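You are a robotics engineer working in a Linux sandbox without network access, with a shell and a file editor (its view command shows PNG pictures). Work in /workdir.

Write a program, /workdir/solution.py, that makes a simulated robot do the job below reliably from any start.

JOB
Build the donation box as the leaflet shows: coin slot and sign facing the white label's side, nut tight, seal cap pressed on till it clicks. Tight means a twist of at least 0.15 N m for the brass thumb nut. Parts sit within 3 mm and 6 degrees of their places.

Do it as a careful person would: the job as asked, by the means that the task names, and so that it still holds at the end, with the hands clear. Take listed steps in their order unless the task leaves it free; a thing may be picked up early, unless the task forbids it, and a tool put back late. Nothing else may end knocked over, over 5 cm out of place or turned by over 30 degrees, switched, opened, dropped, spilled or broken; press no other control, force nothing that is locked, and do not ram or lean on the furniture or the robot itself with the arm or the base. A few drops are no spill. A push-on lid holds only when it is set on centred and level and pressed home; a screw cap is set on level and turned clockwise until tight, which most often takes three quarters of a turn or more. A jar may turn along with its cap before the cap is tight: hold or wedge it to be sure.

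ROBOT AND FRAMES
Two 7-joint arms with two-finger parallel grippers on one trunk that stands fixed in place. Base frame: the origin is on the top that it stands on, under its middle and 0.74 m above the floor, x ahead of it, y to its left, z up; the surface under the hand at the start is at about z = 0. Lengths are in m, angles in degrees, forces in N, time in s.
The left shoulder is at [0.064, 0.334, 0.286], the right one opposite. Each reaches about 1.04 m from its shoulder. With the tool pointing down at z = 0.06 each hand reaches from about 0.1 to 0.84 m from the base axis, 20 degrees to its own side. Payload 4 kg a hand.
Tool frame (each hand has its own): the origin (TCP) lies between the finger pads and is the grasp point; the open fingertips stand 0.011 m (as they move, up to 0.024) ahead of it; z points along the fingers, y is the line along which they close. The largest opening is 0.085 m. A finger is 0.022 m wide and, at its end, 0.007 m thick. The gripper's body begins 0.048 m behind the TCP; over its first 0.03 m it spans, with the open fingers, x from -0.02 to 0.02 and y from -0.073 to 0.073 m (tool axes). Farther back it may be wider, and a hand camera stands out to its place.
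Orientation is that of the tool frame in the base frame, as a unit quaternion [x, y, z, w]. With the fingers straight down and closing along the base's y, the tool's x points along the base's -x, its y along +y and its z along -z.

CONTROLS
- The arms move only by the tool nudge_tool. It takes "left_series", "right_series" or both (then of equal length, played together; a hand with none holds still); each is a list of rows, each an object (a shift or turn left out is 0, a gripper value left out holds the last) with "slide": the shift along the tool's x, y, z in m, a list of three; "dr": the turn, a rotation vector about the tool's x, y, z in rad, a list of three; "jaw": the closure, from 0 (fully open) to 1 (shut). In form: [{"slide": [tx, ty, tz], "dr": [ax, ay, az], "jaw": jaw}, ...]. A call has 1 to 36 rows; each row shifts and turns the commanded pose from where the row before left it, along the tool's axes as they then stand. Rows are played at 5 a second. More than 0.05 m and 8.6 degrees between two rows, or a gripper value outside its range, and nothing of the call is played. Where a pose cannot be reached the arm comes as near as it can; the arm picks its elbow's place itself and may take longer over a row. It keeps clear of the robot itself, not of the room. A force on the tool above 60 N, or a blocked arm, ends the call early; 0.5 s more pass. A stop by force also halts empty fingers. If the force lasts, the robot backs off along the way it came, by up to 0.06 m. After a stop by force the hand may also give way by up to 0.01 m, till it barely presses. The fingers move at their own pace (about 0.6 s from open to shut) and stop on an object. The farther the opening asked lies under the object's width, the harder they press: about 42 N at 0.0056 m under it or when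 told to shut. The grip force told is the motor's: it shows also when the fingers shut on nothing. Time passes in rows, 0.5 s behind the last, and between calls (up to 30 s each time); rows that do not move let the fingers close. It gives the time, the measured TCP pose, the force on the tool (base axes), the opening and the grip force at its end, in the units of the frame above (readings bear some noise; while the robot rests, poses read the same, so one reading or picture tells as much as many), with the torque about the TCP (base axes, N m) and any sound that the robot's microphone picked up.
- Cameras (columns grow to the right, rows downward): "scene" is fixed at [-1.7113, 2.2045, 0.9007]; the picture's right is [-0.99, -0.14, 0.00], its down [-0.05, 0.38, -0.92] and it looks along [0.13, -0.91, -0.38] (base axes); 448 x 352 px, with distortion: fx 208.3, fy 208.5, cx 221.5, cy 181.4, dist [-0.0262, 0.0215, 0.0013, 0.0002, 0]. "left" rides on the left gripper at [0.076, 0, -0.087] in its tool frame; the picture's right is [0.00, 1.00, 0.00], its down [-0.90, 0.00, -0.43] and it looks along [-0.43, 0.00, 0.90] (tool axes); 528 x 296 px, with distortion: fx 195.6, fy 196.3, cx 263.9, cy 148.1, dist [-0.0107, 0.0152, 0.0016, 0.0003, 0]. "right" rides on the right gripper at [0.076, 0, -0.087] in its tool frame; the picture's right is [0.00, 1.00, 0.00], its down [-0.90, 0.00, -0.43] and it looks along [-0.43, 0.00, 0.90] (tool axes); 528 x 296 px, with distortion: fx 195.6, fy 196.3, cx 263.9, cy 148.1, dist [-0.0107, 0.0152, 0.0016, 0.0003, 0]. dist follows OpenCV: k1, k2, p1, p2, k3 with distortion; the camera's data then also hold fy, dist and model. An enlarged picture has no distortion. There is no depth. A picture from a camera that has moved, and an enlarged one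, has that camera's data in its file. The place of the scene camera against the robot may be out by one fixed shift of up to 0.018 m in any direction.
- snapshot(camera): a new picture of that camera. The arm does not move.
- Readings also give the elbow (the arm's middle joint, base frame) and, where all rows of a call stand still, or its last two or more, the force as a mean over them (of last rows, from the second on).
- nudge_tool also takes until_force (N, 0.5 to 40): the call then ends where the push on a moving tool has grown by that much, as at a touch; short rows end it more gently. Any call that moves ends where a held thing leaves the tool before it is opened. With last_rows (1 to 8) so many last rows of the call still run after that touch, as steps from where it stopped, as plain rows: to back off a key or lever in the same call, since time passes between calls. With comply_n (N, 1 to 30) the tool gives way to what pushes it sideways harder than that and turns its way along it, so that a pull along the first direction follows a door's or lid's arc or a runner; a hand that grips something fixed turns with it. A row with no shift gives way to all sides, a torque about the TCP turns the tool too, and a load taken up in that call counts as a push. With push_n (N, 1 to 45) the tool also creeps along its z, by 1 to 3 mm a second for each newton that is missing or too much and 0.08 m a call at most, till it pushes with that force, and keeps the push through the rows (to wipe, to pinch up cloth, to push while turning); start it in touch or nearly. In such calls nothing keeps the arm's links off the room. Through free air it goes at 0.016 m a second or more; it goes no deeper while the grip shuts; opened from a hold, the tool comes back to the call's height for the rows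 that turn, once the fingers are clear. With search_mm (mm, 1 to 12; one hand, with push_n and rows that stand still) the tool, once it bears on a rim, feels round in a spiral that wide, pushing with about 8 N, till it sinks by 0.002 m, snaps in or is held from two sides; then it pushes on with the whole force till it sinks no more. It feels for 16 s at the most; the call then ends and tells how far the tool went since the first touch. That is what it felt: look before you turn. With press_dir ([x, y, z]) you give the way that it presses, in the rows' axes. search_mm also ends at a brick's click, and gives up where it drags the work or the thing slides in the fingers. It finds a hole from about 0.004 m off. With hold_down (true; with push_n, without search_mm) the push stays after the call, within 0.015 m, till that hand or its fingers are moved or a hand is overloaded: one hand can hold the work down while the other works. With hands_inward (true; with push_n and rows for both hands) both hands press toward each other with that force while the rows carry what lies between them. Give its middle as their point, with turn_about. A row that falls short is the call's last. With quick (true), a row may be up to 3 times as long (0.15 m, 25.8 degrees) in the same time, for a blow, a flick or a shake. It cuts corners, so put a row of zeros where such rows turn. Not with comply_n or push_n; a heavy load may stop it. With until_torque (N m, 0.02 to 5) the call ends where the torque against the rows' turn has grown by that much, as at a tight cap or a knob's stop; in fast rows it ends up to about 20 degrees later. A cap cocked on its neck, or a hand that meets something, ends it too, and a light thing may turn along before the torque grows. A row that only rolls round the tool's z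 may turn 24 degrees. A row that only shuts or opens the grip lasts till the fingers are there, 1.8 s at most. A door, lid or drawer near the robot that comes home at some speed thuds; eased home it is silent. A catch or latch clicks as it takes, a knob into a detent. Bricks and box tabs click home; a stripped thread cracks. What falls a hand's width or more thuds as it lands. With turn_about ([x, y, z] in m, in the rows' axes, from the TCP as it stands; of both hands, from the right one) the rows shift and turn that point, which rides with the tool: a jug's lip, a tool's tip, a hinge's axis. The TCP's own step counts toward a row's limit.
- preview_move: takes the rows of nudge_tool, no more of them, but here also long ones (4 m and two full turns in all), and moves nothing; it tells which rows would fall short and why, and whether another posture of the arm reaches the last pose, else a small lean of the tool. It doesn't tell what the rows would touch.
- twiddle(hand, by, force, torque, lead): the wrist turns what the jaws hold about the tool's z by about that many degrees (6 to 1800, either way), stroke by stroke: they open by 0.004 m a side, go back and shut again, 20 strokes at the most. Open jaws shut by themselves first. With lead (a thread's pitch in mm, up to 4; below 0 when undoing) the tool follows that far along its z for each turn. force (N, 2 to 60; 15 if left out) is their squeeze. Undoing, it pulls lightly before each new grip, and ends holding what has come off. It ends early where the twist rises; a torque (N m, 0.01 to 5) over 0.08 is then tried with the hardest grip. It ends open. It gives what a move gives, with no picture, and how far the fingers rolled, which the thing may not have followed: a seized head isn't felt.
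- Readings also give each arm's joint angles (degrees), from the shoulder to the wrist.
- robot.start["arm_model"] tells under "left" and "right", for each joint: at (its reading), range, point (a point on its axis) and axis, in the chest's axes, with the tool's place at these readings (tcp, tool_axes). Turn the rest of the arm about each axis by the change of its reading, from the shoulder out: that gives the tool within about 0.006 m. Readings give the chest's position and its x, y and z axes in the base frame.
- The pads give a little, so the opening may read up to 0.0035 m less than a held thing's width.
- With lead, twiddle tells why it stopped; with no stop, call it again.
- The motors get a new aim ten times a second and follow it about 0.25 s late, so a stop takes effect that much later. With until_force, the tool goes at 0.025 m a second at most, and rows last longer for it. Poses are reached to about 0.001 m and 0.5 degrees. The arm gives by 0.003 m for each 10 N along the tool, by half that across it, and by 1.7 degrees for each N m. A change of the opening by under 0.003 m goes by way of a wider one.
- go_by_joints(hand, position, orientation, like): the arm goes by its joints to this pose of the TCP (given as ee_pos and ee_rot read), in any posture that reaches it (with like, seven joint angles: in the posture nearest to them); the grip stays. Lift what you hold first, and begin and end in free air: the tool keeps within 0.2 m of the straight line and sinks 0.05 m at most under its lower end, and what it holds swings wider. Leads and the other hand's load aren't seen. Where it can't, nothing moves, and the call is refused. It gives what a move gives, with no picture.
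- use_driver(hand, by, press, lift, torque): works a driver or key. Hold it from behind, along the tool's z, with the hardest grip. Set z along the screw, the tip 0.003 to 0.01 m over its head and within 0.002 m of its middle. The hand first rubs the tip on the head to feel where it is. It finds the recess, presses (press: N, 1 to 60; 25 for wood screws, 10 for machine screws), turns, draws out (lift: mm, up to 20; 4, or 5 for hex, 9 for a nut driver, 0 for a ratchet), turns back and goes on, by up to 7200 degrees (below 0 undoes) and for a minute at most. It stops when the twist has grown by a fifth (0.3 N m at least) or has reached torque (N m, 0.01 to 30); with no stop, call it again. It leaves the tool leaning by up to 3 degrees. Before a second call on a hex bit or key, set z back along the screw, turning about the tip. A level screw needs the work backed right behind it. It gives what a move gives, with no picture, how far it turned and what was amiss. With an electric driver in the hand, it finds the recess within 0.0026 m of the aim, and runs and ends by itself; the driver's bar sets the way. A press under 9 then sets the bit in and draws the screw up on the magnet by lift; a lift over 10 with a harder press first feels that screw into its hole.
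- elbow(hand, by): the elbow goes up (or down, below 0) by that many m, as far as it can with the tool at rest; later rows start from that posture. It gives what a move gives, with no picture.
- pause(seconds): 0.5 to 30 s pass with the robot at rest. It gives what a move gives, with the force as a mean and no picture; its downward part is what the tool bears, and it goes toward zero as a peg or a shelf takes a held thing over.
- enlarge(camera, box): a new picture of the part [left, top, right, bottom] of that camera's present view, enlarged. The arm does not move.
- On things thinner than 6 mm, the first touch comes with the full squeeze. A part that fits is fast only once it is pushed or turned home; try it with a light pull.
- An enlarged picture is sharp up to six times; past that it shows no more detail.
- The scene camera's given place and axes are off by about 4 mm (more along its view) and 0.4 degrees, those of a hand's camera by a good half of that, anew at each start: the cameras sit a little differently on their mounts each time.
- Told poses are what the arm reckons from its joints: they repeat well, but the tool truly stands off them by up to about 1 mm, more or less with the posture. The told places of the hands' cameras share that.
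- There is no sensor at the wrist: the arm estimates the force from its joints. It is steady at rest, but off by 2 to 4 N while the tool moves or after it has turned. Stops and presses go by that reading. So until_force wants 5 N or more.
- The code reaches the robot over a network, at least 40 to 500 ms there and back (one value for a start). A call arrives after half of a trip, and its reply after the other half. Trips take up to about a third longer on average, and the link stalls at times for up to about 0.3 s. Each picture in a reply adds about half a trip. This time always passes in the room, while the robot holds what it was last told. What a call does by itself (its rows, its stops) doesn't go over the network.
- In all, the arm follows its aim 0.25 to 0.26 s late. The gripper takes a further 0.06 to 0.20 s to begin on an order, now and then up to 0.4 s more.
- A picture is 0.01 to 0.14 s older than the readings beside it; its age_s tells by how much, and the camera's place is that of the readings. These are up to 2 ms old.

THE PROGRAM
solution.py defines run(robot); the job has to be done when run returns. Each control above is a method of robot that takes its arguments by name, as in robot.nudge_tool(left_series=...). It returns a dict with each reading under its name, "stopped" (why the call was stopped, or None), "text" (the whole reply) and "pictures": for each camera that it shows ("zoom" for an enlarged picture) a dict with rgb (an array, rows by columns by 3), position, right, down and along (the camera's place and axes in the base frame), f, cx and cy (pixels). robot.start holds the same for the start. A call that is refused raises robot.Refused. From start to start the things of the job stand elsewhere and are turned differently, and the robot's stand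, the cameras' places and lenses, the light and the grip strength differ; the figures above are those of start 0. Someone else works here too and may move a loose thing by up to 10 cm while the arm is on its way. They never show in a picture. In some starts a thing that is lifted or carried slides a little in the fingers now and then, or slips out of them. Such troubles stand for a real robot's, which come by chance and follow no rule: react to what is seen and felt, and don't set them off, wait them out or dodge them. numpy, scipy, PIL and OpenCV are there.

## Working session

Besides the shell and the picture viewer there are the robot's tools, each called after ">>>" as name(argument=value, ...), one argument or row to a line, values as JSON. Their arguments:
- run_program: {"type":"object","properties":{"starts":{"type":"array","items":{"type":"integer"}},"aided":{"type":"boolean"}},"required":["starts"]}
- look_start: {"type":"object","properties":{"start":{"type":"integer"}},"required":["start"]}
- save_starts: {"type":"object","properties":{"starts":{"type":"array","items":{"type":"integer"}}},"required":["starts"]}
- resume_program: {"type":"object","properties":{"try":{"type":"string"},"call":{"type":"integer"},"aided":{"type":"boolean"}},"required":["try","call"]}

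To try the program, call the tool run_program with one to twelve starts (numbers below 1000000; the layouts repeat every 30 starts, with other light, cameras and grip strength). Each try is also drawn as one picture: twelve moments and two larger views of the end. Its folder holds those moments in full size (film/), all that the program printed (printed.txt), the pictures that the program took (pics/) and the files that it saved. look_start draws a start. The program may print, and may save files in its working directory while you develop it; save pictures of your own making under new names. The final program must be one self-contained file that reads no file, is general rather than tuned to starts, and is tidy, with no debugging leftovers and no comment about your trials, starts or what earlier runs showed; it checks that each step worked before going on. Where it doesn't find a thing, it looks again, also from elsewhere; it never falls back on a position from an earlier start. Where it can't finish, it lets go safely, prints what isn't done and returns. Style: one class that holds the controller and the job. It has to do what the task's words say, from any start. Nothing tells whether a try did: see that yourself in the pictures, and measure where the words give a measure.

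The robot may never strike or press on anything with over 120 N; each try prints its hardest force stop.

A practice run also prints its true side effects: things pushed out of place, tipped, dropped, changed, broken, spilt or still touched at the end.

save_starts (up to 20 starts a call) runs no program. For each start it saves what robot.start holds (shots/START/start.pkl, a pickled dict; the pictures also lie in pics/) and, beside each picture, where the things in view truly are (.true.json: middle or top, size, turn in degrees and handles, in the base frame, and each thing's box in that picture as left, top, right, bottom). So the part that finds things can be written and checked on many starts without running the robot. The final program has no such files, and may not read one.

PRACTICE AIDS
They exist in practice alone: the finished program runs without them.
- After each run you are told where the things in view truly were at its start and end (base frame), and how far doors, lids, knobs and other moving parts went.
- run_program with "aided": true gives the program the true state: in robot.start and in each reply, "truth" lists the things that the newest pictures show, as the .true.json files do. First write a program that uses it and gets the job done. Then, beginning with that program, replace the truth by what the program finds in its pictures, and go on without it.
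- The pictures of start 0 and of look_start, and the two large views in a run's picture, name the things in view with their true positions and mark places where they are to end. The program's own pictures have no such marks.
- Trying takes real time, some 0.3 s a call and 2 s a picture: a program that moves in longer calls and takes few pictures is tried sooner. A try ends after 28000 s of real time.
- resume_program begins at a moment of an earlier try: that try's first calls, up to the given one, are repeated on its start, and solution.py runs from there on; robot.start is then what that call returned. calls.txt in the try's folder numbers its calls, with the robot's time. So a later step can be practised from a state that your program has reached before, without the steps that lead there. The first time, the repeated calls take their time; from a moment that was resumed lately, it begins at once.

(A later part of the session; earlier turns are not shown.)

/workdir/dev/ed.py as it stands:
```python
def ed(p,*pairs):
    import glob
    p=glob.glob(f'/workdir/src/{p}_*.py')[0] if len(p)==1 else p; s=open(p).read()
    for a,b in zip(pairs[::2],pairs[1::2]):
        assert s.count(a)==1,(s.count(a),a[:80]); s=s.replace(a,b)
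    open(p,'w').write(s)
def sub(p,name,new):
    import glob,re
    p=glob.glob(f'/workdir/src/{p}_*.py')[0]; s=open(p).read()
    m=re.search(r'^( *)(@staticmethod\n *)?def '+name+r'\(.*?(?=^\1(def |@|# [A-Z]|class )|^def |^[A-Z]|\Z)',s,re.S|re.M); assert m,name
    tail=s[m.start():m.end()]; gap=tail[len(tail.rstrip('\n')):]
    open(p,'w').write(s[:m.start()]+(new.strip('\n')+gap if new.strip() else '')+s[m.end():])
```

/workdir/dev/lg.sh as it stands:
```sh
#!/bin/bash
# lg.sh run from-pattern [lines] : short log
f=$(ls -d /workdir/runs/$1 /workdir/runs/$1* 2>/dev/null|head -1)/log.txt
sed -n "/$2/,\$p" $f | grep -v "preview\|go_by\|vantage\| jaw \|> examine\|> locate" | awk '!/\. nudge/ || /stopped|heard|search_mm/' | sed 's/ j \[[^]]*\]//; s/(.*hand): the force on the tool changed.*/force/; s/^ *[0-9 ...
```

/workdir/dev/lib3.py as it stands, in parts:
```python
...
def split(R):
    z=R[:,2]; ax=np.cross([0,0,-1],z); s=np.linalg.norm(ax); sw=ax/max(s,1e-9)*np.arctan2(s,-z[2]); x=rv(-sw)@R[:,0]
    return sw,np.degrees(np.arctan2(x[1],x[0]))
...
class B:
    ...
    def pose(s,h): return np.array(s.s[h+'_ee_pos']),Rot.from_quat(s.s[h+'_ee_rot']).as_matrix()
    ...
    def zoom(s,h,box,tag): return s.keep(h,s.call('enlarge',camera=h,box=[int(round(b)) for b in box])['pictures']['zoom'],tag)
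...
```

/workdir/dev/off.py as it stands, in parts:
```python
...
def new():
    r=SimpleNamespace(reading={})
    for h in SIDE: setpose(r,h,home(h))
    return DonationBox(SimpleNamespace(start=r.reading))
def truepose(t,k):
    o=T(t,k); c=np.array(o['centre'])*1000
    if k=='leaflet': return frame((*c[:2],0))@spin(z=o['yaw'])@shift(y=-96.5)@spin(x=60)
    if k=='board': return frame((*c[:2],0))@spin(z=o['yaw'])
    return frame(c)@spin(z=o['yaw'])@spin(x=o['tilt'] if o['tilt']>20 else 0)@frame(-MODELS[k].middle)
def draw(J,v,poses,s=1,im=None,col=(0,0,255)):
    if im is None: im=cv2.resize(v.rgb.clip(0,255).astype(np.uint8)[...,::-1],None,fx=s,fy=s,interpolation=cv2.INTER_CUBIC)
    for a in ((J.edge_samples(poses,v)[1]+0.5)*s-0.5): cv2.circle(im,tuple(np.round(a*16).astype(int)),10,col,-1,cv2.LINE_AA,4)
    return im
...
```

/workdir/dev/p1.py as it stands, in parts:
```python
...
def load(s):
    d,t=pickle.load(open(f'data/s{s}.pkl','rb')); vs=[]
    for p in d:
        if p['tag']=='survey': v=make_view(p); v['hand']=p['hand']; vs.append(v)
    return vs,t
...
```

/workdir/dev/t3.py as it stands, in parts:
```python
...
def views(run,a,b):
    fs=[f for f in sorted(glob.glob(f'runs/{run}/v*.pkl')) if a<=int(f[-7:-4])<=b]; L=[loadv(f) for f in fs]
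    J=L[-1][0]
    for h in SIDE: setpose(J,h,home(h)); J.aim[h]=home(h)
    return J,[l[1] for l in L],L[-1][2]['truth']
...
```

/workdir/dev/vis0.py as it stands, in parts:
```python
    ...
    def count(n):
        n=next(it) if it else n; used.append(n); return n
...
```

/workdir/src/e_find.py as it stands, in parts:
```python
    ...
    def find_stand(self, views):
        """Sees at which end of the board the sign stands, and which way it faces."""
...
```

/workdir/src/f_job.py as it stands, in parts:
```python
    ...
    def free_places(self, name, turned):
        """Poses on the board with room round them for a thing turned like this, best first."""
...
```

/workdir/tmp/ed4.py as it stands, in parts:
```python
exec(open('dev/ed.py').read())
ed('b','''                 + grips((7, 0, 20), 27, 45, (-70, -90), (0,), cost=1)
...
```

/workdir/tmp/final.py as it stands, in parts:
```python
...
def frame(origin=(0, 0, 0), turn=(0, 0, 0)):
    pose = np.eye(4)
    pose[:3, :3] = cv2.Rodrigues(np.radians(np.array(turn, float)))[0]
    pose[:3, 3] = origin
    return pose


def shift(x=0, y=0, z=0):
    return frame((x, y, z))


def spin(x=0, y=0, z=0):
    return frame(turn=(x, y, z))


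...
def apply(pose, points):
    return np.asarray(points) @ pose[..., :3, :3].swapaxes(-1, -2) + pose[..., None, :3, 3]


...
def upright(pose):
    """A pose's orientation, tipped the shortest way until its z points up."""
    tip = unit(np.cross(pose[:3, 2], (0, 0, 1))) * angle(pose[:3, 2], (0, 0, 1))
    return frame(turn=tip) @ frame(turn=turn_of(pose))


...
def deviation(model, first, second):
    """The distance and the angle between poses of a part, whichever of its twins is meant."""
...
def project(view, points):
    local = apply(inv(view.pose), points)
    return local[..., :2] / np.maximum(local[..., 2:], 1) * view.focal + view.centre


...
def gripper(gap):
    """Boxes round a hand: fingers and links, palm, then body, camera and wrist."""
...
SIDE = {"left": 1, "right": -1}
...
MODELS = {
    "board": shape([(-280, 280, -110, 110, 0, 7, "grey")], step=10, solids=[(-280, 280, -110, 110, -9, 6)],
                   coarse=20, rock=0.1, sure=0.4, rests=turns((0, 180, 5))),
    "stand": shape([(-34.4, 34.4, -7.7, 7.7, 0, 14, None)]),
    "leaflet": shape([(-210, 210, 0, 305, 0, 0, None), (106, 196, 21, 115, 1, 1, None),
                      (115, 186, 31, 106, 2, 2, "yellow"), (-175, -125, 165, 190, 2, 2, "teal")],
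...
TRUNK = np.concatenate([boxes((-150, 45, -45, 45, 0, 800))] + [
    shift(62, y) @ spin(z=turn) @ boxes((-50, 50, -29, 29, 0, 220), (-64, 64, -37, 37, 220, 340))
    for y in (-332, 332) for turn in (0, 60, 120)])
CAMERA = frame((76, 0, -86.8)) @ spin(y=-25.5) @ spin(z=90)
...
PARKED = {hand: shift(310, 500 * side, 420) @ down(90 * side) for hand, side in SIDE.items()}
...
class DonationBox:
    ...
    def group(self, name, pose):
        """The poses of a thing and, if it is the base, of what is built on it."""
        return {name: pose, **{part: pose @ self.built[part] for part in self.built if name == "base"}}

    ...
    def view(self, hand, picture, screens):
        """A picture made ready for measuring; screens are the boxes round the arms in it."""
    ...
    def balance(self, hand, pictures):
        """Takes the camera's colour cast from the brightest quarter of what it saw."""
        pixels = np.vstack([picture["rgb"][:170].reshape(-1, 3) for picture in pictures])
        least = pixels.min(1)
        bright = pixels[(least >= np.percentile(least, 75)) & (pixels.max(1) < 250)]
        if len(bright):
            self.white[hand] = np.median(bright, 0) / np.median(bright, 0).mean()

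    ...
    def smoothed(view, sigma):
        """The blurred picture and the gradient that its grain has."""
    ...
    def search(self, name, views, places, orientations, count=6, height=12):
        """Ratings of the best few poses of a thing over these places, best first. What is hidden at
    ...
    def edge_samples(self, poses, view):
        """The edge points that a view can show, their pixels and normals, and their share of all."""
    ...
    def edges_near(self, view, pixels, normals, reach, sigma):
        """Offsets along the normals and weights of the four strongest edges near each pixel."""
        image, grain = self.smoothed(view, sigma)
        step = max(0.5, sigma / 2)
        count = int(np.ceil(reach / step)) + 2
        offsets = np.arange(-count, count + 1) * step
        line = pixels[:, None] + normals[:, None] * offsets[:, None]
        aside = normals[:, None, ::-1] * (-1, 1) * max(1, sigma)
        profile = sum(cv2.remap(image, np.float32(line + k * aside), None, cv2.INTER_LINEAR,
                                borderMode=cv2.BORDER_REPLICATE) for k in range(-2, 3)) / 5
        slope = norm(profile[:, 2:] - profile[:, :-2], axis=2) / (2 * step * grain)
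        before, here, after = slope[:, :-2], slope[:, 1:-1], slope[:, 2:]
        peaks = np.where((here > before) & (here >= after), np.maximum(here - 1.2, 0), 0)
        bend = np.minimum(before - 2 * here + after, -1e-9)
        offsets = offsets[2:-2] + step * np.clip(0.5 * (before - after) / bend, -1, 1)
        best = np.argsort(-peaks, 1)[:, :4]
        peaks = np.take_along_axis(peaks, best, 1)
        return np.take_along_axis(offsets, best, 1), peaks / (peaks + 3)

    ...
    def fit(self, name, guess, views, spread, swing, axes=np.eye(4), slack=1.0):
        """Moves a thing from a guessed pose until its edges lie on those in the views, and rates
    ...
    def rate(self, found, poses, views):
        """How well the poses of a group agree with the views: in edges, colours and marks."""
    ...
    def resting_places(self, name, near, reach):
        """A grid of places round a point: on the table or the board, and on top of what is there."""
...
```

```bash
cd /workdir; cat > dev/p59.py <<'E'
exec(open('dev/off.py').read())
import json
R='runs/036_start59/pics/'
def pic(n,R=R):
    f=glob.glob(R+'%03d_*.png'%n)[0]; d=json.load(open(f[:-3]+'json')); d['rgb']=cv2.imread(f)[...,::-1].copy(); return d
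J=new()
L=[11,15,18,22,25,29]; RR=[34,38,41,45,48,52]
J.balance('left',[pic(n) for n in L]); J.balance('right',[pic(n) for n in RR])
def V(n,h,R=R):
    p=pic(n,R); v=J.view(h,p,TRUNK[:0])
    if 'dist' in p: v.screens=v.pose@inv(CAMERA)@gripper(85)
    return v
true=frame((380,-316,7))@spin(z=141)
E
cat > tmp/a.py <<'E'
exec(open('dev/p59.py').read())
print(J.white)
ims=[]
for n in (107,111,115,119,134,137,192,195,199):
    v=V(n,'right'); r=J.fit('case',true,[v],3,2); print(n,v.rgb.shape,v.focal,round(r.edges,2),round(r.colours,2),round(r.shown,2),r.pose[:3,3],[round(J.smoothed(v,s)[1],2) for s in (0.8,1,1.5,2.5)])
    ims.append(draw(J,r.views[0],{'case':r.pose}))
for ns in ((107,111),(107,111,115),(192,195),(192,195,199),(239,242,245),(134,137)):
    r=J.fit('case',true,[V(n,'right') for n in ns],3,3); print(ns,round(r.edges,2),r.pose[:3,3])
cv2.imwrite('tmp/m.png',np.hstack([cv2.resize(i,(800,450)) for i in ims[:2]]))
E
python3 tmp/a.py
```

```text
{'left': array([1.01, 0.99, 0.99]), 'right': array([0.97, 1.  , 1.03])}
107 (296, 528, 3) [474.5 474.5] 0.31 0.7 1.0 [ 381.29 -313.06    6.42] [0.83, 0.63, 0.37, 0.2]
111 (296, 528, 3) [500. 500.] 0.45 0.7 1.0 [ 381.98 -321.53    5.65] [0.87, 0.67, 0.4, 0.24]
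115 (296, 528, 3) [545.5 545.5] 0.32 0.7 1.0 [ 377.35 -320.46    5.93] [0.77, 0.58, 0.32, 0.15]
119 (296, 528, 3) [396.2 396.2] 0.43 0.7 0.91 [ 379.26 -322.17    7.05] [0.84, 0.64, 0.38, 0.2]
134 (296, 528, 3) [519.6 519.6] 0.31 0.7 1.0 [ 379.15 -313.35    5.55] [0.83, 0.63, 0.37, 0.2]
137 (296, 528, 3) [520. 520.] 0.3 0.7 1.0 [ 382.38 -314.12    8.21] [0.79, 0.6, 0.34, 0.17]
192 (296, 528, 3) [474.5 474.5] 0.3 0.7 1.0 [ 381.51 -313.04    6.73] [0.82, 0.63, 0.37, 0.2]
195 (296, 528, 3) [503.4 503.4] 0.46 0.7 1.0 [ 381.79 -321.68    5.56] [0.88, 0.68, 0.41, 0.25]
199 (296, 528, 3) [545.8 545.8] 0.33 0.7 1.0 [ 377.45 -320.32    5.92] [0.77, 0.58, 0.32, 0.15]
(107, 111) 0.3 [ 381.75 -320.72    6.77]
(107, 111, 115) 0.29 [ 380.18 -320.88    7.05]
(192, 195) 0.32 [ 382.06 -319.75    6.37]
(192, 195, 199) 0.3 [ 380.11 -320.97    7.13]
(239, 242, 245) 0.3 [ 380.09 -320.96    6.92]
(134, 137) 0.3 [ 380.86 -312.8     7.01]
```

```bash
cd /workdir; cat > tmp/a.py <<'E'
exec(open('dev/p59.py').read())
for R in sorted(glob.glob('runs/03[0-36]_start*/pics/')):
    out=[]
    for h in SIDE:
        fs=sorted(glob.glob(R+f'*_{h}.png'))[1:4]
        g=[]
        for f in fs:
            v=V(int(f.split('/')[-1][:3]),h,R); v2=V(int(f.split('/')[-1][:3]),h,R)
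            g.append([J.smoothed(v,s)[1] for s in (0.8,1.5)]+[np.median(v.rgb)])
        out.append(np.mean(g,0) if g else None)
    zs=sorted(glob.glob(R+'*zoom.png'))[:2]
    print(R,*out,[round(J.smoothed(V(int(f.split('/')[-1][:3]),'left',R),0.8)[1],2) for f in zs])
E
python3 tmp/a.py; ls runs/030_start29 | head -30 | tr '\n' ' '; ls -d runs/*/ | wc -l; ls runs/*/v002.pkl | tr '\n' ' '
```

```text
runs/030_start11/pics/ [  0.8    0.42 139.36] [  0.58   0.34 136.78] [0.83, 0.57]
runs/030_start13/pics/ [  0.6    0.38 107.86] [  0.48   0.33 107.97] [0.61, 0.45]
runs/030_start24/pics/ [  0.72   0.4  124.52] [  0.85   0.47 124.73] [0.75, 0.9]
runs/030_start29/pics/ [  0.6    0.34 109.13] [  0.5    0.34 122.59] [0.64, 0.48]
runs/030_start7/pics/ [  0.4    0.28 116.26] [  0.7    0.42 124.65] [0.36, 0.72]
runs/031_start11/pics/ [  0.8    0.42 139.28] [  0.58   0.34 136.4 ] [0.83, 0.57]
runs/031_start14/pics/ [ 0.37  0.27 98.59] [  0.79   0.45 111.24] [0.32, 0.84]
runs/031_start24/pics/ [  0.72   0.4  124.52] [  0.86   0.47 124.73] [0.75, 0.9]
runs/031_start25/pics/ [  0.57   0.33 116.85] [  0.67   0.41 119.59] [0.57, 0.68]
runs/031_start7/pics/ [  0.4    0.28 116.18] [  0.7    0.42 124.65] [0.36, 0.72]
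runs/032_start1/pics/ [  0.46   0.3  116.68] [  0.51   0.36 133.97] [0.46, 0.49]
runs/032_start12/pics/ [  0.59   0.34 120.88] [  0.6    0.34 112.2 ] [0.59, 0.6]
runs/032_start15/pics/ [  0.56   0.32 119.63] [  0.7    0.38 126.67] [0.56, 0.71]
runs/032_start16/pics/ [  0.4    0.28 127.53] [  0.45   0.29 123.38] [0.35, 0.42]
runs/032_start2/pics/ [  0.67   0.38 125.41] [  0.45   0.29 121.84] [0.7, 0.42]
runs/032_start27/pics/ [  0.48   0.3  143.68] [  0.69   0.39 148.75] [0.48, 0.69]
runs/032_start8/pics/ [  0.63   0.4  117.97] [  0.45   0.37 131.  ] [0.65, 0.37]
runs/033_start33/pics/ [  0.48   0.35 123.61] [  0.76   0.47 139.  ] [0.47, 0.78]
runs/033_start34/pics/ [  0.52   0.35 132.04] [  0.38   0.28 115.69] [0.5, 0.33]
runs/033_start36/pics/ [  0.46   0.33 137.73] [  0.55   0.38 120.67] [0.42, 0.52]
runs/033_start39/pics/ [ 0.71  0.38 94.69] [  0.48   0.31 109.06] [0.75, 0.45]
runs/033_start44/pics/ [  0.51   0.3  101.07] [  0.45   0.35 126.71] [0.52, 0.39]
runs/033_start47/pics/ [  0.58   0.38 132.63] [  0.88   0.49 123.55] [0.59, 0.94]
runs/033_start54/pics/ [  0.42   0.27 100.99] [  0.51   0.33 104.59] [0.41, 0.51]
runs/036_start30/pics/ [  0.49   0.32 115.17] [  0.5    0.33 117.03] [0.49, 0.46]
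runs/036_start31/pics/ [  0.44   0.31 136.65] [  0.42   0.32 125.69] [0.4, 0.38]
runs/036_start32/pics/ [  0.75   0.42 152.64] [  0.47   0.32 156.7 ] [0.79, 0.41]
runs/036_start35/pics/ [  0.69   0.39 108.76] [  0.38   0.3  110.54] [0.74, 0.33]
runs/036_start38/pics/ [  0.56   0.34 101.4 ] [  0.47   0.33 115.14] [0.59, 0.44]
runs/036_start42/pics/ [  0.77   0.4  123.23] [  0.51   0.31 118.12] [0.8, 0.49]
runs/036_start59/pics/ [  0.55   0.35 163.16] [  0.83   0.45 121.  ] [0.53, 0.86]
calls.txt film film.png log.txt pics printed.txt solution.py v005.pkl v006.pkl v009.pkl v012.pkl v015.pkl v018.pkl v021.pkl v024.pkl v028.pkl v031.pkl v034.pkl v037.pkl v040.pkl v043.pkl v048.pkl v051.pkl v055.pkl v069.pkl v072.pkl v078.pkl v081.pkl v087.pkl v097.pkl 100
runs/034_start54/v002.pkl runs/035_start54/v002.pkl 
```

```bash
cd /workdir; ls shots | tr '\n' ' '; ls shots/0 shots/0/pics; python3 -c "
import json;d=json.load(open('shots/29/pics/000_right.true.json'));print(type(d));print(str(d)[:1500])"; cat dev/t3.py | head -30
```

```text
0 1 10 11 12 13 14 15 16 17 18 19 2 20 21 22 23 24 25 26 27 28 29 3 4 5 6 7 8 9 shots/0:
pics
start.pkl

shots/0/pics:
000_left.json
000_left.png
000_left.true.json
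000_right.json
000_right.png
000_right.true.json
000_scene.json
000_scene.png
000_scene.true.json
<class 'dict'>
{'time_s': 0.0, 'things': [{'name': 'donation box base', 'centre': [0.508, -0.181, 0.093], 'size': [0.112, 0.112, 0.178], 'yaw': -138.0, 'tilt': 4, 'foot_top_z': [0.0, 0.185], 'box': [358, 19, 542, 125]}, {'name': 'clear coin case', 'centre': [0.38, -0.316, 0.062], 'size': [0.081, 0.081, 0.11], 'yaw': 141.0, 'tilt': 0, 'foot_top_z': [0.007, 0.117], 'box': [306, -1, 390, 33]}, {'name': 'coin slot lid', 'centre': [0.23, 0.003, 0.02], 'size': [0.086, 0.086, 0.026], 'yaw': 48.0, 'tilt': 0, 'foot_top_z': [0.007, 0.033]}, {'name': 'appeal sign', 'centre': [0.124, -0.103, 0.055], 'size': [0.09, 0.003, 0.096], 'yaw': 135.0, 'tilt': 0, 'foot_top_z': [0.007, 0.103]}, {'name': 'brass thumb nut', 'centre': [0.583, -0.31, 0.013], 'size': [0.027, 0.027, 0.026], 'yaw': 137.0, 'tilt': 0, 'foot_top_z': [0.0, 0.026], 'box': [317, 116, 333, 132]}, {'name': 'red seal cap', 'centre': [0.583, -0.443, 0.009], 'size': [0.018, 0.018, 0.018], 'yaw': -174.0, 'tilt': 0, 'foot_top_z': [0.0, 0.018], 'box': [249, 116, 258, 128]}, {'name': 'donation box leaflet', 'centre': [0.339, -0.611, 0.133], 'size': [0.42, 0.193, 0.265], 'yaw': 131.0, 'tilt': 0, 'foot_top_z': [0.0, 0.265], 'box': [-16, -9, 195, 103]}, {'name': 'grey work board', 'centre': [0.3, -0.209, 0.011], 'size': [0.56, 0.22, 0.021], 'yaw': 135.0, 'tilt': 0, 'foot_top_z': [0.0, 0.021], 'box': [225, -3, 452, 118]}]}
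exec(open('dev/off.py').read())
def views(run,a,b):
    fs=[f for f in sorted(glob.glob(f'runs/{run}/v*.pkl')) if a<=int(f[-7:-4])<=b]; L=[loadv(f) for f in fs]
    J=L[-1][0]
    for h in SIDE: setpose(J,h,home(h)); J.aim[h]=home(h)
    return J,[l[1] for l in L],L[-1][2]['truth']
def show(k,f,t0):
    print(k,f'{time.time()-t0:.0f}s')
    for r in f[:3]: print('  ',r.good,r.strong,round(r.edges,2),round(r.score,2),apply(r.pose,[MODELS[k].middle])[0])
def plans(J,k):
    p=[(h,g.pose[:3,3],bool(np.isfinite(J.seating(h,k,g.pose,g)[0]) or J.plan_meeting(h,k,inv(g.pose),g))) for (h,_,g),i in zip(J.plan_pick(k),range(2))]; print('pick',p)
    o=J.plan_shove(k); print('shove',len(o),[(h,r[1][:3,3],r[-1][:3,3]) for h,r in o[:1]])
if sys.argv[1]=='a':
    J,vs,t=views('032_start2',556,567); last=J.loose.pop('patch')[:3,3]; t0=time.time(); f=J.search_near('sign',vs,last,230); show('sign',f,t0); J.loose['sign']=f[0].pose; plans(J,'sign')
elif sys.argv[1]=='c':
    J,vs,t=views('032_start1',174,181); f=J.search_near('lid',vs,np.array([338,-243,44]),30); J.loose['lid']=f[0].pose; print(clearance(f[0].pose@MODELS['lid'].solids,J.loose['sign']@MODELS['sign'].solids)); del J.loose['sign']; print(f[0].pose); plans(J,'lid')
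else:
    J,vs,t=views('032_start15',193,205); last=J.loose.pop('patch')[:3,3]; t0=time.time(); show('nut',J.search_near('nut',vs,last,230),t0)
    J,vs,t=views('032_start15',224,263); t0=time.time(); show('nut',J.search('nut',vs,J.resting_places('nut',(430,-50),650),MODELS['nut'].rests),t0)
    J,vs,t=views('032_start1',156,167); last=J.loose.pop('patch')[:3,3]; t0=time.time(); show('lid',J.search_near('lid',vs,last,230),t0)
    J,vs,t=views('032_start1',174,181); t0=time.time(); f=J.search_near('lid',vs,np.array([338,-243,44]),30); show('lid',f,t0); J.loose['lid']=f[0].pose; plans(J,'lid')
```

```bash
cd /workdir; cat > tmp/col.py <<'E'
exec(open('dev/p59.py').read())
import re
part=int(sys.argv[1])
runs=sorted(glob.glob('runs/03[0-36]_start*/pics/'))
runs=[r for r in runs if not re.search('031_start(11|24|7)/',r)][part::2]
rng=np.random.default_rng(1); out=[]
for R in runs:
    s=int(re.search(r'start(\d+)',R).group(1)); t={}
    for c in ('left','right','scene'):
        for o in json.load(open(f'shots/{s%30}/pics/000_{c}.true.json'))['things']: t[o['name']]=o
    try: true=truepose(t,'case')
    except IndexError: continue
    zs=[int(f.split('/')[-1][:3]) for f in sorted(glob.glob(R+'*zoom.png'))]
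    J=new(); g={}
    for h,n in zip(SIDE,zs[:2]):
        J.balance(h,[pic(int(f.split('/')[-1][:3]),R) for f in sorted(glob.glob(R+f'*_{h}.png'))[1:7]])
        v=V(n,h,R); g[h]=J.smoothed(v,0.8)[1]
        tool=v.pose@inv(CAMERA); tool=PARKED[h]
        f=J.fit("fingers", tool, [v], (2.5, 2.5, 4), 0.2, tool, slack=0.01)
        if f.good: J.mount[h]=inv(v.pose) @ tool @ inv(f.pose) @ v.pose
        g[h+'ok']=round(f.edges,2)
    vs=[]
    for n in zs[2:22]:
        v=V(n,'left',R); c=apply(true,[(0,0,55)])
        if norm((project(v,c)[0]-(264,148))/(264,148))<0.25 and norm(v.pose[:3,3]-c[0])>280 and len(vs)<2:
            gr=J.smoothed(v,0.8)[1]; h=min(SIDE,key=lambda h:abs(np.log(g[h]/gr))); vs.append(V(n,h,R))
    if len(vs)<2: print(R,'few'); continue
    r=J.fit('case',true,vs,3,3); poses=[(r.pose,[v.centre for v in r.views])]
    for i in range(24):
        a=rng.uniform(0,6.3); d=rng.uniform(25,70)
        p=frame(true[:3,3]+(d*np.cos(a),d*np.sin(a),0))@spin(z=rng.uniform(0,90))
        if i%3==0: p=p@shift(z=40.5)@spin(x=90)@shift(z=-55)
        f=J.fit('case',p,vs,(5.6,5.6,1.5),(1.5,1.5,4))
        if max(deviation(MODELS['case'],f.pose,r.pose))>12: poses.append((f.pose,[v.centre for v in f.views]))
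    for v in vs: v.cache={}
    out.append((R,vs,poses)); print(R,g,round(r.edges,2),apply(r.pose,[(0,0,0)])[0]-true[:3,3],flush=True)
pickle.dump(out,open(f'tmp/col{part}.pkl','wb'))
E
time (python3 tmp/col.py 0 > tmp/c0.txt 2>&1 & python3 tmp/col.py 1 > tmp/c1.txt 2>&1; wait); cat tmp/c0.txt tmp/c1.txt | sed 's/np.float64//g' | cut -c1-220
```

```text
runs/030_start11/pics/ {'left': 0.8372935652732849, 'leftok': (0.88), 'right': 0.5736310482025146, 'rightok': (0.9)} 0.41 [ 0.14 -0.63 -0.67]
Traceback (most recent call last):
  File "/workdir/tmp/col.py", line 24, in <module>
    v=V(n,'left',R); c=apply(true,[(0,0,55)])
  File "<string>", line 10, in V
  File "<string>", line 5, in pic
IndexError: list index out of range
runs/030_start13/pics/ {'left': 0.610223650932312, 'leftok': (0.85), 'right': 0.45007333159446716, 'rightok': (0.91)} 0.52 [ 0.45  0.66 -0.97]
runs/030_start29/pics/ {'left': 0.6411741971969604, 'leftok': (0.85), 'right': 0.4765302836894989, 'rightok': (0.9)} 0.54 [-0.95 -0.9  -0.3 ]
runs/031_start14/pics/ few
runs/032_start1/pics/ {'left': 0.45980513095855713, 'leftok': (0.93), 'right': 0.49192196130752563, 'rightok': (0.94)} 0.55 [ 0.38  0.83 -1.44]
runs/032_start15/pics/ {'left': 0.5616173148155212, 'leftok': (0.9), 'right': 0.7082568407058716, 'rightok': (0.9)} 0.65 [ 0.8   0.07 -0.24]
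runs/032_start2/pics/ {'left': 0.7047250866889954, 'leftok': (0.81), 'right': 0.4217657446861267, 'rightok': (0.93)} 0.59 [-1.71 -4.32 -0.76]
runs/032_start8/pics/ {'left': 0.6500937342643738, 'leftok': (0.91), 'right': 0.3710184097290039, 'rightok': (0.94)} 0.65 [ 1.23  1.81 -0.84]
runs/033_start34/pics/ {'left': 0.5052639842033386, 'leftok': (0.9), 'right': 0.3290019929409027, 'rightok': (0.95)} 0.48 [1.37 1.89 3.29]
runs/033_start39/pics/ {'left': 0.7533817291259766, 'leftok': (0.86), 'right': 0.45465949177742004, 'rightok': (0.94)} 0.65 [ 0.2   0.52 -0.26]
runs/033_start47/pics/ {'left': 0.5865601897239685, 'leftok': (0.91), 'right': 0.9361485838890076, 'rightok': (0.9)} 0.56 [-0.37 -0.14 -1.05]
runs/036_start30/pics/ {'left': 0.4859618842601776, 'leftok': (0.89), 'right': 0.46453720331192017, 'rightok': (0.9)} 0.5 [-0.39  0.8  -0.61]
runs/036_start32/pics/ {'left': 0.7924327850341797, 'leftok': (0.82), 'right': 0.41289815306663513, 'rightok': (0.92)} 0.52 [-0.2  -3.76 -1.48]
runs/036_start38/pics/ {'left': 0.5874843597412109, 'leftok': (0.84), 'right': 0.4381506145000458, 'rightok': (0.95)} 0.47 [ 2.24 -0.58 -1.14]
runs/036_start59/pics/ {'left': 0.5330861806869507, 'leftok': (0.92), 'right': 0.861100435256958, 'rightok': (0.77)} 0.37 [ 1.08 -1.66 -0.72]
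real	1m15.130s
user	1m19.098s
sys	0m1.929s
```

```bash
cd /workdir; sed -i "s/zs=\[int(f.split('\/')\[-1\]\[:3\]) for f in sorted(glob.glob(R+'\*zoom.png'))\]/zs=sorted(int(f.split('\/')[-1].split('_')[0]) for f in glob.glob(R+'*zoom.png'))/; s/sorted(glob.glob(R+f'\*_{h}.png'))/sorted(glob.glob(R+f'???_{h}.png'))/" tmp/col.py; (python3 tmp/col.py 0 > tmp/c0.txt 2>&1 &) ; cat > tmp/ev.py <<'E'
exec(open('dev/p59.py').read())
def edges(J,view,pixels,normals,sigma,k,sp,gs,tol,lum):
    key=('x',sigma,lum)
    if key not in view.cache:
        image=cv2.GaussianBlur(view.channels*np.float32([lum,1,1]),(0,0),sigma)
        view.cache[key]=image,max(float(np.percentile(norm(np.diff(image[::3], axis=1), axis=2), 35)),0.1/sigma)
    image,grain=view.cache[key]; grain*=gs
    step=max(0.5,sigma/2); count=int(np.ceil(3/step))+2
    offsets = np.arange(-count, count + 1) * step
    line = pixels[:, None] + normals[:, None] * offsets[:, None]
    aside = normals[:, None, ::-1] * (-1, 1) * sp
    profile = sum(cv2.remap(image, np.float32(line + i * aside), None, cv2.INTER_LINEAR, borderMode=cv2.BORDER_REPLICATE) for i in range(-k, k+1)) / (2*k+1)
    slope = norm(profile[:, 2:] - profile[:, :-2], axis=2) / (2 * step * grain)
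    before, here, after = slope[:, :-2], slope[:, 1:-1], slope[:, 2:]
    peaks = np.where((here > before) & (here >= after), np.maximum(here - 1.2, 0), 0)
    bend = np.minimum(before - 2 * here + after, -1e-9)
    offsets = offsets[2:-2] + step * np.clip(0.5 * (before - after) / bend, -1, 1)
    return (peaks/(peaks+3)*np.exp(-0.5*(offsets/tol)**2)).max(1)
VAR={'A':(0.8,2,1,1,1,1),'s1':(1,2,1,1,1,1),'s1.5':(1.5,2,1.5,1,1,1),'long':(0.8,3,2,0.7,1,1),'long5':(0.8,3,2,0.5,1,1),'lum':(0.8,2,1,1,1,1.7),'l+l':(0.8,3,2,0.7,1,1.7),'s1l':(1,3,2,0.8,1,1.3)}
data=sum([pickle.load(open(f,'rb')) for f in glob.glob('tmp/col?.pkl')],[])
print(' '*22,*[f'{k:>11}' for k in VAR]); allr=[]
for R,vs,poses in data:
    row=[]
    smp=[]
    for p,cs in poses:
        s=[]
        for v,c in zip(vs,cs):
            w=copy(v); w.centre=c; _,px,nm,sh=J.edge_samples({'case':p},w)
            if len(px)>=5: s.append((v,px,nm))
        smp.append(s)
    for k,a in VAR.items():
        sc=[np.mean(np.concatenate([edges(J,v,px,nm,*a) for v,px,nm in s])) if s else 0 for s in smp]
        row.append((sc[0],max(sc[1:])))
    allr.append(row); print(R[5:-6].ljust(12),*[f'{J.smoothed(v,0.8)[1]:.2f}' for v in vs],*[f'  {a:.2f}/{b:.2f}' for a,b in row])
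allr=np.array(allr); print('min/max'.ljust(22),*[f'  {a:.2f}/{b:.2f}' for a,b in zip(allr[...,0].min(0),allr[...,1].max(0))])
print('mean'.ljust(22),*[f'  {a:.2f}/{b:.2f}' for a,b in allr.mean(0)])
E
sleep 80; cat tmp/c0.txt | sed 's/np.float64//g' | cut -c1-220; python3 tmp/ev.py
```

```text
runs/030_start11/pics/ {'left': 0.8372935652732849, 'leftok': (0.88), 'right': 0.5736310482025146, 'rightok': (0.9)} 0.41 [ 0.14 -0.63 -0.67]
runs/030_start24/pics/ {'left': 0.7539239525794983, 'leftok': (0.85), 'right': 0.8987073302268982, 'rightok': (0.85)} 0.43 [-0.12 -0.11 -0.59]
runs/030_start7/pics/ few
runs/031_start25/pics/ {'left': 0.5692418217658997, 'leftok': (0.87), 'right': 0.6784205436706543, 'rightok': (0.82)} 0.66 [-0.18  0.95 -0.69]
runs/032_start12/pics/ {'left': 0.5948893427848816, 'leftok': (0.89), 'right': 0.5970606803894043, 'rightok': (0.85)} 0.52 [-0.26 -5.9  -0.06]
runs/032_start16/pics/ {'left': 0.34956982731819153, 'leftok': (0.93), 'right': 0.41981399059295654, 'rightok': (0.93)} 0.54 [ 0.17  0.59 -1.62]
runs/032_start27/pics/ {'left': 0.47662031650543213, 'leftok': (0.87), 'right': 0.6862141489982605, 'rightok': (0.87)} 0.57 [-0.35 -1.48 -0.26]
runs/033_start33/pics/ {'left': 0.4683041572570801, 'leftok': (0.92), 'right': 0.7779917120933533, 'rightok': (0.91)} 0.56 [-1.08  0.02 -0.82]
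runs/033_start36/pics/ {'left': 0.4207000434398651, 'leftok': (0.88), 'right': 0.5189990401268005, 'rightok': (0.84)} 0.62 [-0.19  0.76 -1.05]
runs/033_start44/pics/ {'left': 0.5203367471694946, 'leftok': (0.81), 'right': 0.3934643864631653, 'rightok': (0.92)} 0.4 [-0.35  0.53 -0.84]
runs/033_start54/pics/ {'left': 0.4071386456489563, 'leftok': (0.89), 'right': 0.5060810446739197, 'rightok': (0.91)} 0.5 [-0.23 -1.14 -0.63]
runs/036_start31/pics/ {'left': 0.4061822295188904, 'leftok': (0.93), 'right': 0.38249850273132324, 'rightok': (0.87)} 0.59 [-0.54  1.23 -2.73]
runs/036_start35/pics/ {'left': 0.7425351142883301, 'leftok': (0.82), 'right': 0.32997384667396545, 'rightok': (0.89)} 0.41 [ 0.4   0.57 -0.95]
runs/036_start42/pics/ {'left': 0.8011614680290222, 'leftok': (0.85), 'right': 0.48948413133621216, 'rightok': (0.92)} 0.43 [-0.9  -5.9  -0.39]
                                 A          s1        s1.5        long       long5         lum         l+l         s1l
030_start11  0.85 0.86   0.41/0.15   0.41/0.16   0.36/0.14   0.48/0.17   0.55/0.22   0.44/0.17   0.50/0.19   0.46/0.17
030_start24  0.69 0.68   0.43/0.24   0.44/0.26   0.39/0.24   0.50/0.27   0.57/0.32   0.46/0.26   0.53/0.28   0.50/0.28
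031_start25  0.51 0.51   0.66/0.28   0.63/0.27   0.51/0.22   0.70/0.29   0.73/0.33   0.69/0.29   0.72/0.30   0.66/0.27
032_start12  0.52 0.56   0.52/0.25   0.50/0.26   0.44/0.19   0.58/0.28   0.64/0.33   0.56/0.28   0.62/0.30   0.55/0.28
032_start16  0.35 0.35   0.54/0.20   0.53/0.20   0.41/0.15   0.60/0.23   0.66/0.27   0.56/0.22   0.62/0.25   0.57/0.22
032_start27  0.40 0.42   0.57/0.26   0.55/0.27   0.47/0.25   0.59/0.28   0.61/0.32   0.59/0.28   0.60/0.30   0.56/0.29
033_start33  0.40 0.39   0.56/0.25   0.55/0.25   0.46/0.22   0.62/0.26   0.68/0.31   0.58/0.25   0.64/0.27   0.59/0.26
033_start36  0.36 0.43   0.62/0.27   0.60/0.26   0.49/0.24   0.65/0.29   0.67/0.33   0.63/0.28   0.66/0.31   0.61/0.29
033_start44  0.49 0.47   0.40/0.19   0.42/0.19   0.39/0.15   0.46/0.20   0.53/0.25   0.41/0.20   0.47/0.22   0.46/0.20
033_start54  0.36 0.46   0.50/0.24   0.50/0.25   0.43/0.23   0.56/0.26   0.62/0.30   0.53/0.26   0.59/0.27   0.55/0.26
036_start31  0.38 0.37   0.59/0.30   0.59/0.30   0.47/0.27   0.64/0.33   0.69/0.37   0.61/0.32   0.66/0.35   0.63/0.32
036_start35  0.68 0.67   0.41/0.20   0.43/0.21   0.40/0.20   0.48/0.22   0.55/0.27   0.45/0.21   0.51/0.23   0.49/0.22
036_start42  0.75 0.80   0.43/0.22   0.43/0.23   0.40/0.21   0.50/0.25   0.57/0.30   0.47/0.25   0.53/0.28   0.48/0.25
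030_start13  0.54 0.48   0.52/0.18   0.53/0.19   0.47/0.16   0.58/0.22   0.64/0.27   0.55/0.20   0.61/0.24   0.58/0.21
030_start29  0.44 0.44   0.54/0.19   0.54/0.20   0.45/0.18   0.61/0.21   0.67/0.26   0.57/0.20   0.63/0.23   0.59/0.21
032_start1   0.42 0.40   0.55/0.19   0.53/0.19   0.44/0.17   0.62/0.23   0.67/0.28   0.58/0.22   0.64/0.25   0.57/0.22
032_start15  0.50 0.52   0.65/0.21   0.63/0.21   0.52/0.18   0.70/0.22   0.74/0.26   0.69/0.24   0.72/0.24   0.67/0.22
032_start2   0.61 0.61   0.59/0.21   0.58/0.21   0.48/0.16   0.65/0.23   0.69/0.28   0.63/0.23   0.67/0.25   0.62/0.23
032_start8   0.55 0.61   0.65/0.30   0.64/0.31   0.50/0.25   0.70/0.35   0.74/0.40   0.68/0.33   0.72/0.38   0.67/0.34
033_start34  0.46 0.39   0.48/0.24   0.49/0.25   0.41/0.18   0.54/0.27   0.60/0.32   0.51/0.24   0.56/0.27   0.53/0.26
033_start39  0.50 0.42   0.65/0.39   0.64/0.38   0.53/0.30   0.69/0.44   0.72/0.48   0.67/0.41   0.71/0.46   0.67/0.42
033_start47  0.53 0.52   0.56/0.29   0.56/0.28   0.45/0.25   0.63/0.30   0.69/0.34   0.59/0.30   0.65/0.31   0.60/0.28
036_start30  0.45 0.43   0.50/0.27   0.51/0.28   0.43/0.25   0.57/0.30   0.62/0.34   0.52/0.29   0.58/0.32   0.54/0.29
036_start32  0.71 0.72   0.52/0.18   0.53/0.19   0.46/0.16   0.56/0.19   0.60/0.24   0.55/0.21   0.59/0.22   0.56/0.20
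036_start38  0.50 0.53   0.47/0.17   0.47/0.18   0.41/0.16   0.52/0.20   0.56/0.25   0.50/0.20   0.54/0.23   0.50/0.20
036_start59  0.83 0.87   0.37/0.16   0.38/0.15   0.38/0.14   0.43/0.16   0.50/0.21   0.40/0.17   0.46/0.18   0.43/0.16
min/max                  0.37/0.39   0.38/0.38   0.36/0.30   0.43/0.44   0.50/0.48   0.40/0.41   0.46/0.46   0.43/0.42
mean                     0.53/0.23   0.52/0.23   0.44/0.20   0.58/0.25   0.64/0.30   0.55/0.25   0.61/0.28   0.56/0.25
```

```bash
cd /workdir; python3 - <<'E'
exec(open('dev/ed.py').read())
ed('d','''        """Offsets along the normals and weights of the four strongest edges near each pixel."""
        image, grain = self.smoothed(view, sigma)
''','''        """Offsets along the normals and weights of the four strongest edges near each pixel.
        A grainy picture is averaged farther along the edge, so that faint edges still count."""
        image, grain = self.smoothed(view, sigma)
        stretch = np.clip(grain / 0.5, 1, 1.8)
''','''(-1, 1) * max(1, sigma)''','''(-1, 1) * max(stretch ** 1.5, sigma)''',
'''axis=2) / (2 * step * grain)''','''axis=2) * stretch / (2 * step * grain)''')
E
cat > tmp/ev2.py <<'E'
exec(open('dev/p59.py').read())
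data=sum([pickle.load(open(f,'rb')) for f in glob.glob('tmp/col?.pkl')],[])
for R,vs,poses in data:
    if J.smoothed(vs[0],0.8)[1]<0.55: continue
    sc=[]
    for p,cs in poses:
        ws=[copy(v) for v in vs]
        for w,c in zip(ws,cs): w.centre=c
        sc.append(J.rate(p,{'case':p},ws).edges)
    print(R,round(J.smoothed(vs[0],0.8)[1],2),round(sc[0],2),round(max(sc[1:]),2))
E
cat > tmp/sv.py <<'E'
exec(open('dev/p59.py').read())
t={}
for c in ('left','right','scene'):
    for o in json.load(open(f'shots/29/pics/000_{c}.true.json'))['things']: t[o['name']]=o
for h,n in zip(SIDE,(7,8)):
    v=V(n,h); tool=PARKED[h]; f=J.fit("fingers", tool, [v], (2.5, 2.5, 4), 0.2, tool, slack=0.01); J.mount[h]=inv(v.pose) @ tool @ inv(f.pose) @ v.pose
views=[V(n,'left') for n in L]+[V(n,'right') for n in RR]
for name in ("leaflet", "board", "base", "lid", "case", "sign", "nut", "cap"):
    if name=='sign': J.find_stand(views); print('stand' in J.loose)
    if name not in J.loose:
        b=J.search(name, views, J.resting_places(name, (430, -50), 650), MODELS[name].rests)[0]; J.loose[name]=b.pose
    print(name,b.good,round(b.edges,2),round(b.colours,2),*err(name,J.loose[name],t),flush=True)
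print(len(J.free_places('base',upright(J.loose['base']))))
for ns in ((107,111),(107,111,115),(107,111,115,119),(192,195,199),(134,137)):
    r=J.fit('case',true,[V(n,'right') for n in ns],3,3); print(ns,round(r.edges,2),r.pose[:3,3])
E
python3 tmp/ev2.py & python3 tmp/sv.py > tmp/c1.txt; wait; cat tmp/c1.txt; dev/lg.sh 030_start29 "base|Setback" 12
```

```text
runs/030_start11/pics/ 0.85 0.52 0.21
runs/030_start24/pics/ 0.69 0.5 0.28
runs/036_start35/pics/ 0.68 0.48 0.23
runs/036_start42/pics/ 0.75 0.53 0.27
runs/032_start2/pics/ 0.61 0.62 0.23
runs/036_start32/pics/ 0.71 0.57 0.21
runs/036_start59/pics/ 0.83 0.47 0.21
leaflet False 0.0 0.7 [-419.   -89.    -0.4] -131.0 60.0
board False 0.0 0.7 [-380.  -491.    -7.5] 45.0 0.0
base False 0.0 0.7 [-600.  -519.     2.2] 138.0 -4.0
lid False 0.0 0.7 [-324. -703.    0.] -48.0 0.0
case False 0.0 0.7 [-472. -384.    0.] 39.0 0.0
False
sign False 0.0 0.7 [-218. -597.    0.] -135.0 0.0
nut False 0.0 0.7 [-680. -390.    7.] 0.0 0.0
cap False 0.0 0.7 [-681. -257.    7.] 0.0 0.0
0
(107, 111) 0.47 [ 380.98 -317.69    6.17]
(107, 111, 115) 0.45 [ 380.31 -317.94    6.45]
(107, 111, 115, 119) 0.46 [ 380.22 -318.09    6.62]
(192, 195, 199) 0.45 [ 380.47 -318.02    6.52]
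(134, 137) 0.41 [ 380.66 -316.31    6.68]
```

```bash
cd /workdir; sed -i 's/@gripper(85)$/@gripper(85)[:9]/' dev/p59.py; python3 tmp/sv.py; grep -n "def gripper" -A22 src/a_geometry.py; grep -v "^$" runs/030_start29/log.txt | cut -c1-160 | head -40
```

```text
leaflet True 0.63 0.97 [17.4 13.3 -0.4] -0.4 60.2
board False 0.66 0.51 [ 3.9 -0.9 -7.5] 0.1 0.0
base True 0.7 0.96 [ 1.2 -0.6  0.1] 0.4 -0.3
lid True 0.7 0.96 [ 0.  -0.5 -1.3] -0.3 1.2
case True 0.52 0.7 [ 0.9 -1.  -0.7] 0.1 0.4
True
sign True 0.52 0.7 [ 0.9 -0.7 -0.1] -0.3 0.6
nut False 0.47 0.93 [-309.   313.6    9. ] -0.3 72.1
cap True 0.71 0.67 [ 0.5 -0.2  0.4] -0.2 90.3
35
(107, 111) 0.47 [ 380.96 -317.67    6.2 ]
(107, 111, 115) 0.45 [ 380.31 -317.93    6.45]
(107, 111, 115, 119) 0.46 [ 380.22 -318.1     6.63]
(192, 195, 199) 0.45 [ 380.47 -318.03    6.55]
(134, 137) 0.41 [ 380.66 -316.32    6.67]
200:def gripper(gap):
201-    """Boxes round a hand: fingers and links, palm, then body, camera and wrist."""
202-    tip, inner = fingertip(gap), gap / 2
203-    finger = [(-11, 11, inner, inner + 8, tip - 12, tip),
204-              (-12, 12, inner, inner + 14, tip - 40, tip - 12),
205-              (-20, 20, inner, inner + 13, tip - 62, tip - 40),
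206-              (-14, 14, inner, inner + 30, tip - 62, tip - 38)]
207-    side = boxes(*finger)
208-    return np.concatenate([side, spin(z=180) @ side, boxes(
209-        (-20, 20, -68, 68, -95, -50), (-40, 40, -40, 40, -160, -78), (-55, -30, -25, 25, -126, -88),
210-        (38, 100, -22, 22, -122, -84), (35, 80, -46, 46, -175, -140), (-44, 44, -44, 44, -355, -160))])
211-
212-
213-def posture(hand, tools):
214-    """How hard these tool poses are on the arm with its elbow up (infinite where it cannot take
215-    them), and a box round its forearm in each."""
216-    shoulder, fingers = np.array([60, 330 * SIDE[hand], 286]), tools[:, :3, 2]
217-    wrist = tools[:, :3, 3] - 310 * fingers
218-    span, along = norm(wrist - shoulder, axis=1, keepdims=True), unit(wrist - shoulder)
219-    aside = unit(np.cross((0, 0, 1), along))
220-    ahead = (421 ** 2 - 314 ** 2 + span ** 2) / (2 * span)
221-    elbow = shoulder + ahead * along + np.sqrt(np.maximum(421 ** 2 - ahead ** 2, 1)) * np.cross(along, aside)
222-    forearm = unit(wrist - elbow)
   1.2 #1   . nudge l 1  [459.3, 24.9, 380.9] F [-1.0, -1.0, 0.0] j [30, 27, -13, 57, 6, 95, 138]
   2.4 #2   . nudge r 3  [544.7, -422.0, 381.1] F [2.0, -1.0, -0.0] j [20, 33, 64, 61, -30, 100, -146]
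   7.7 #3   . go_by r 0  [310.0, -500.0, 419.8] F [-2.0, 4.0, -4.0] j [-23, -1, 10, 87, 0, 94, -55]
  18.1 #4   . go_by l 0  [309.9, 499.9, 420.1] F [1.0, 0.0, 2.0] j [-25, -1, 8, 87, 0, 94, -55]
  18.1 #5   rate fingers e0.85 c0.70 m0.00 s1.0 =1.20 at[311.4, 499.4, 426.3] y90.0 t179.8
  18.1 #6   rate fingers e0.91 c0.70 m0.00 s1.0 =1.26 at[308.4, -499.1, 424.1] y-90.3 t179.6
  18.1 #6   > survey
  20.7 #8    . nudge l 8  [360.1, 379.8, 420.1] F [2.0, -0.0, 0.0] j [-13, -1, -4, 86, 0, 94, -80]
  23.6 #11   . nudge l 11  [240.7, 160.2, 380.8] F [1.0, -0.0, 1.0] j [0, -10, -32, 100, -5, 88, -122]
  26.3 #14   . nudge l 10  [380.7, -0.1, 380.6] F [1.0, 0.0, 0.0] j [21, 24, -40, 67, 15, 93, -148]
  29.0 #17   . nudge l 10  [580.3, 120.6, 361.1] F [1.0, -0.0, 0.0] j [8, 40, -36, 44, 22, 100, -123]
  31.8 #20   . nudge l 10  [600.1, 340.7, 380.4] F [1.0, -1.0, 1.0] j [-16, 37, -37, 46, 21, 101, -100]
  34.9 #23   . nudge l 12  [439.8, 440.2, 420.4] F [0.0, 0.0, 1.0] j [-36, 13, -26, 72, 5, 96, -139]
  39.9 #25   . go_by l 0  [310.2, 499.7, 419.6] F [2.0, -1.0, 0.0] j [-43, -1, -9, 87, 0, 94, -55]
  42.3 #27   . nudge r 8  [359.8, -379.9, 419.6] F [-0.0, 4.0, -3.0] j [-12, -1, -2, 87, 0, 94, -80]
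  45.2 #30   . nudge r 11  [239.9, -160.2, 378.4] F [0.0, 2.0, -3.0] j [2, -10, -32, 100, -5, 88, -124]
  47.9 #33   . nudge r 10  [380.1, 0.1, 380.4] F [-4.0, 4.0, -2.0] j [23, 24, -38, 67, 15, 93, -148]
  50.6 #36   . nudge r 10  [579.8, -120.7, 360.4] F [-2.0, 4.0, -2.0] j [9, 39, -33, 44, 20, 100, -122]
  53.3 #39   . nudge r 10  [599.5, -340.2, 379.8] F [0.0, 3.0, -4.0] j [-15, 36, -36, 46, 20, 101, -100]
  56.4 #42   . nudge r 12  [439.8, -440.2, 419.5] F [-0.0, 2.0, -1.0] j [-33, 12, -22, 72, 4, 95, -138]
  61.4 #44   . go_by r 0  [309.6, -499.7, 419.5] F [1.0, 2.0, -2.0] j [-45, -1, -10, 87, 0, 94, -55]
  61.4 #44   search leaflet 12 72 e0.64 c0.97 m0.00 s1.8 =1.12 at[357.0, -595.0, 133.0] t60.4 ERR[17.6, 15.7, -0.4] y-0.1 t60.4 | 0.64(748) 0.59(558) 0.54(698) 
  61.4 #44   search board 12 36 e0.70 c0.80 m0.00 s9.0 =1.10 at[302.0, -208.0, 3.0] t0.0 ERR[2.0, 1.1, -7.5] y0.0 t0.0 | 0.81(198) 0.78(191) 0.72(173) 0.69(241)
  61.4 #44   search base 12 36 e0.72 c0.98 m0.48 s9.6 =1.35 at[508.0, -182.0, 93.0] t3.8 ERR[0.0, -0.5, -0.2] y0.3 t-0.2 | 1.16(180) 1.04(90) 1.03(90) 0.76(53) 
  61.4 #44   search lid 12 72 e0.73 c0.98 m0.39 s11.0 =1.33 at[229.0, 4.0, 20.0] t0.9 ERR[-0.6, 0.9, -0.4] y-0.3 t0.9 | 1.10(178) 1.10(179) 1.06(179) 1.01(178) 
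  61.4 #44   search case 12 30 e0.48 c0.70 m0.00 s7.0 =0.83 at[380.0, -317.0, 62.0] t0.0 ERR[0.2, -0.7, -0.5] y1.4 t0.0 | 0.70(331) 0.70(111) 0.68(79) 0.66(97) 
  61.4 #44   rate sign e0.65 c0.95 m0.48 s8.7 =1.27 at[124.0, -103.0, 55.0] t0.3 ERR[0.1, 0.4, 0.0] y-0.3 t0.3
  61.4 #44   rate sign e0.63 c0.93 m0.00 s8.7 =1.09 at[124.0, -102.0, 54.0] t0.5 ERR[0.1, 0.6, -0.8] y179.6 t0.5
  61.4 #44   rate sign e0.16 c0.93 m-0.15 s7.3 =0.57 BAD at[481.0, -308.0, 56.0] t2.3 ERR[356.8, -205.0, 0.5] y-178.6 t2.3
  61.4 #44   rate sign e0.15 c0.85 m-0.45 s7.3 =0.44 BAD at[480.0, -309.0, 55.0] t2.1 ERR[356.2, -205.7, 0.3] y1.3 t2.1
  61.4 #44   search nut 12 50 e0.80 c0.66 m0.00 s5.2 =1.13 at[584.0, -311.0, 12.0] t0.6 ERR[0.5, -1.2, -0.9] y0.0 t0.6 | 0.95(176) 0.93(66) 0.88(93) 0.88(65) 0.
  61.4 #44   search cap 12 34 e0.75 c0.72 m0.00 s5.1 =1.11 at[583.0, -444.0, 8.0] t2.9 ERR[-0.2, -1.2, -1.4] y0.0 t2.9 | 1.10(90) 1.08(90) 1.05(92) 1.05(179) 1.
  61.4 #44  > place_base
  61.4 #44   > locate base
  61.4 #44    > examine base
  99.2 #46      . nudge r 36  [347.0, -111.5, 322.2] F [1.0, 2.0, -3.0] j [18, 17, -63, 107, 50, 87, 40]
 100.5 #47      . nudge r 4  [348.8, -88.9, 316.5] F [0.0, 1.0, -2.0] j [25, 23, -63, 105, 54, 92, 47]
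 100.5 #47     vantage right [250.0, -31.0, 331.0]
 105.6 #50      . nudge r 17  [508.5, -135.1, 343.1] F [-0.0, 4.0, -5.0] j [7, 37, -50, 60, 37, 103, 41]
 105.6 #50     vantage right [508.0, -40.0, 409.0]
```

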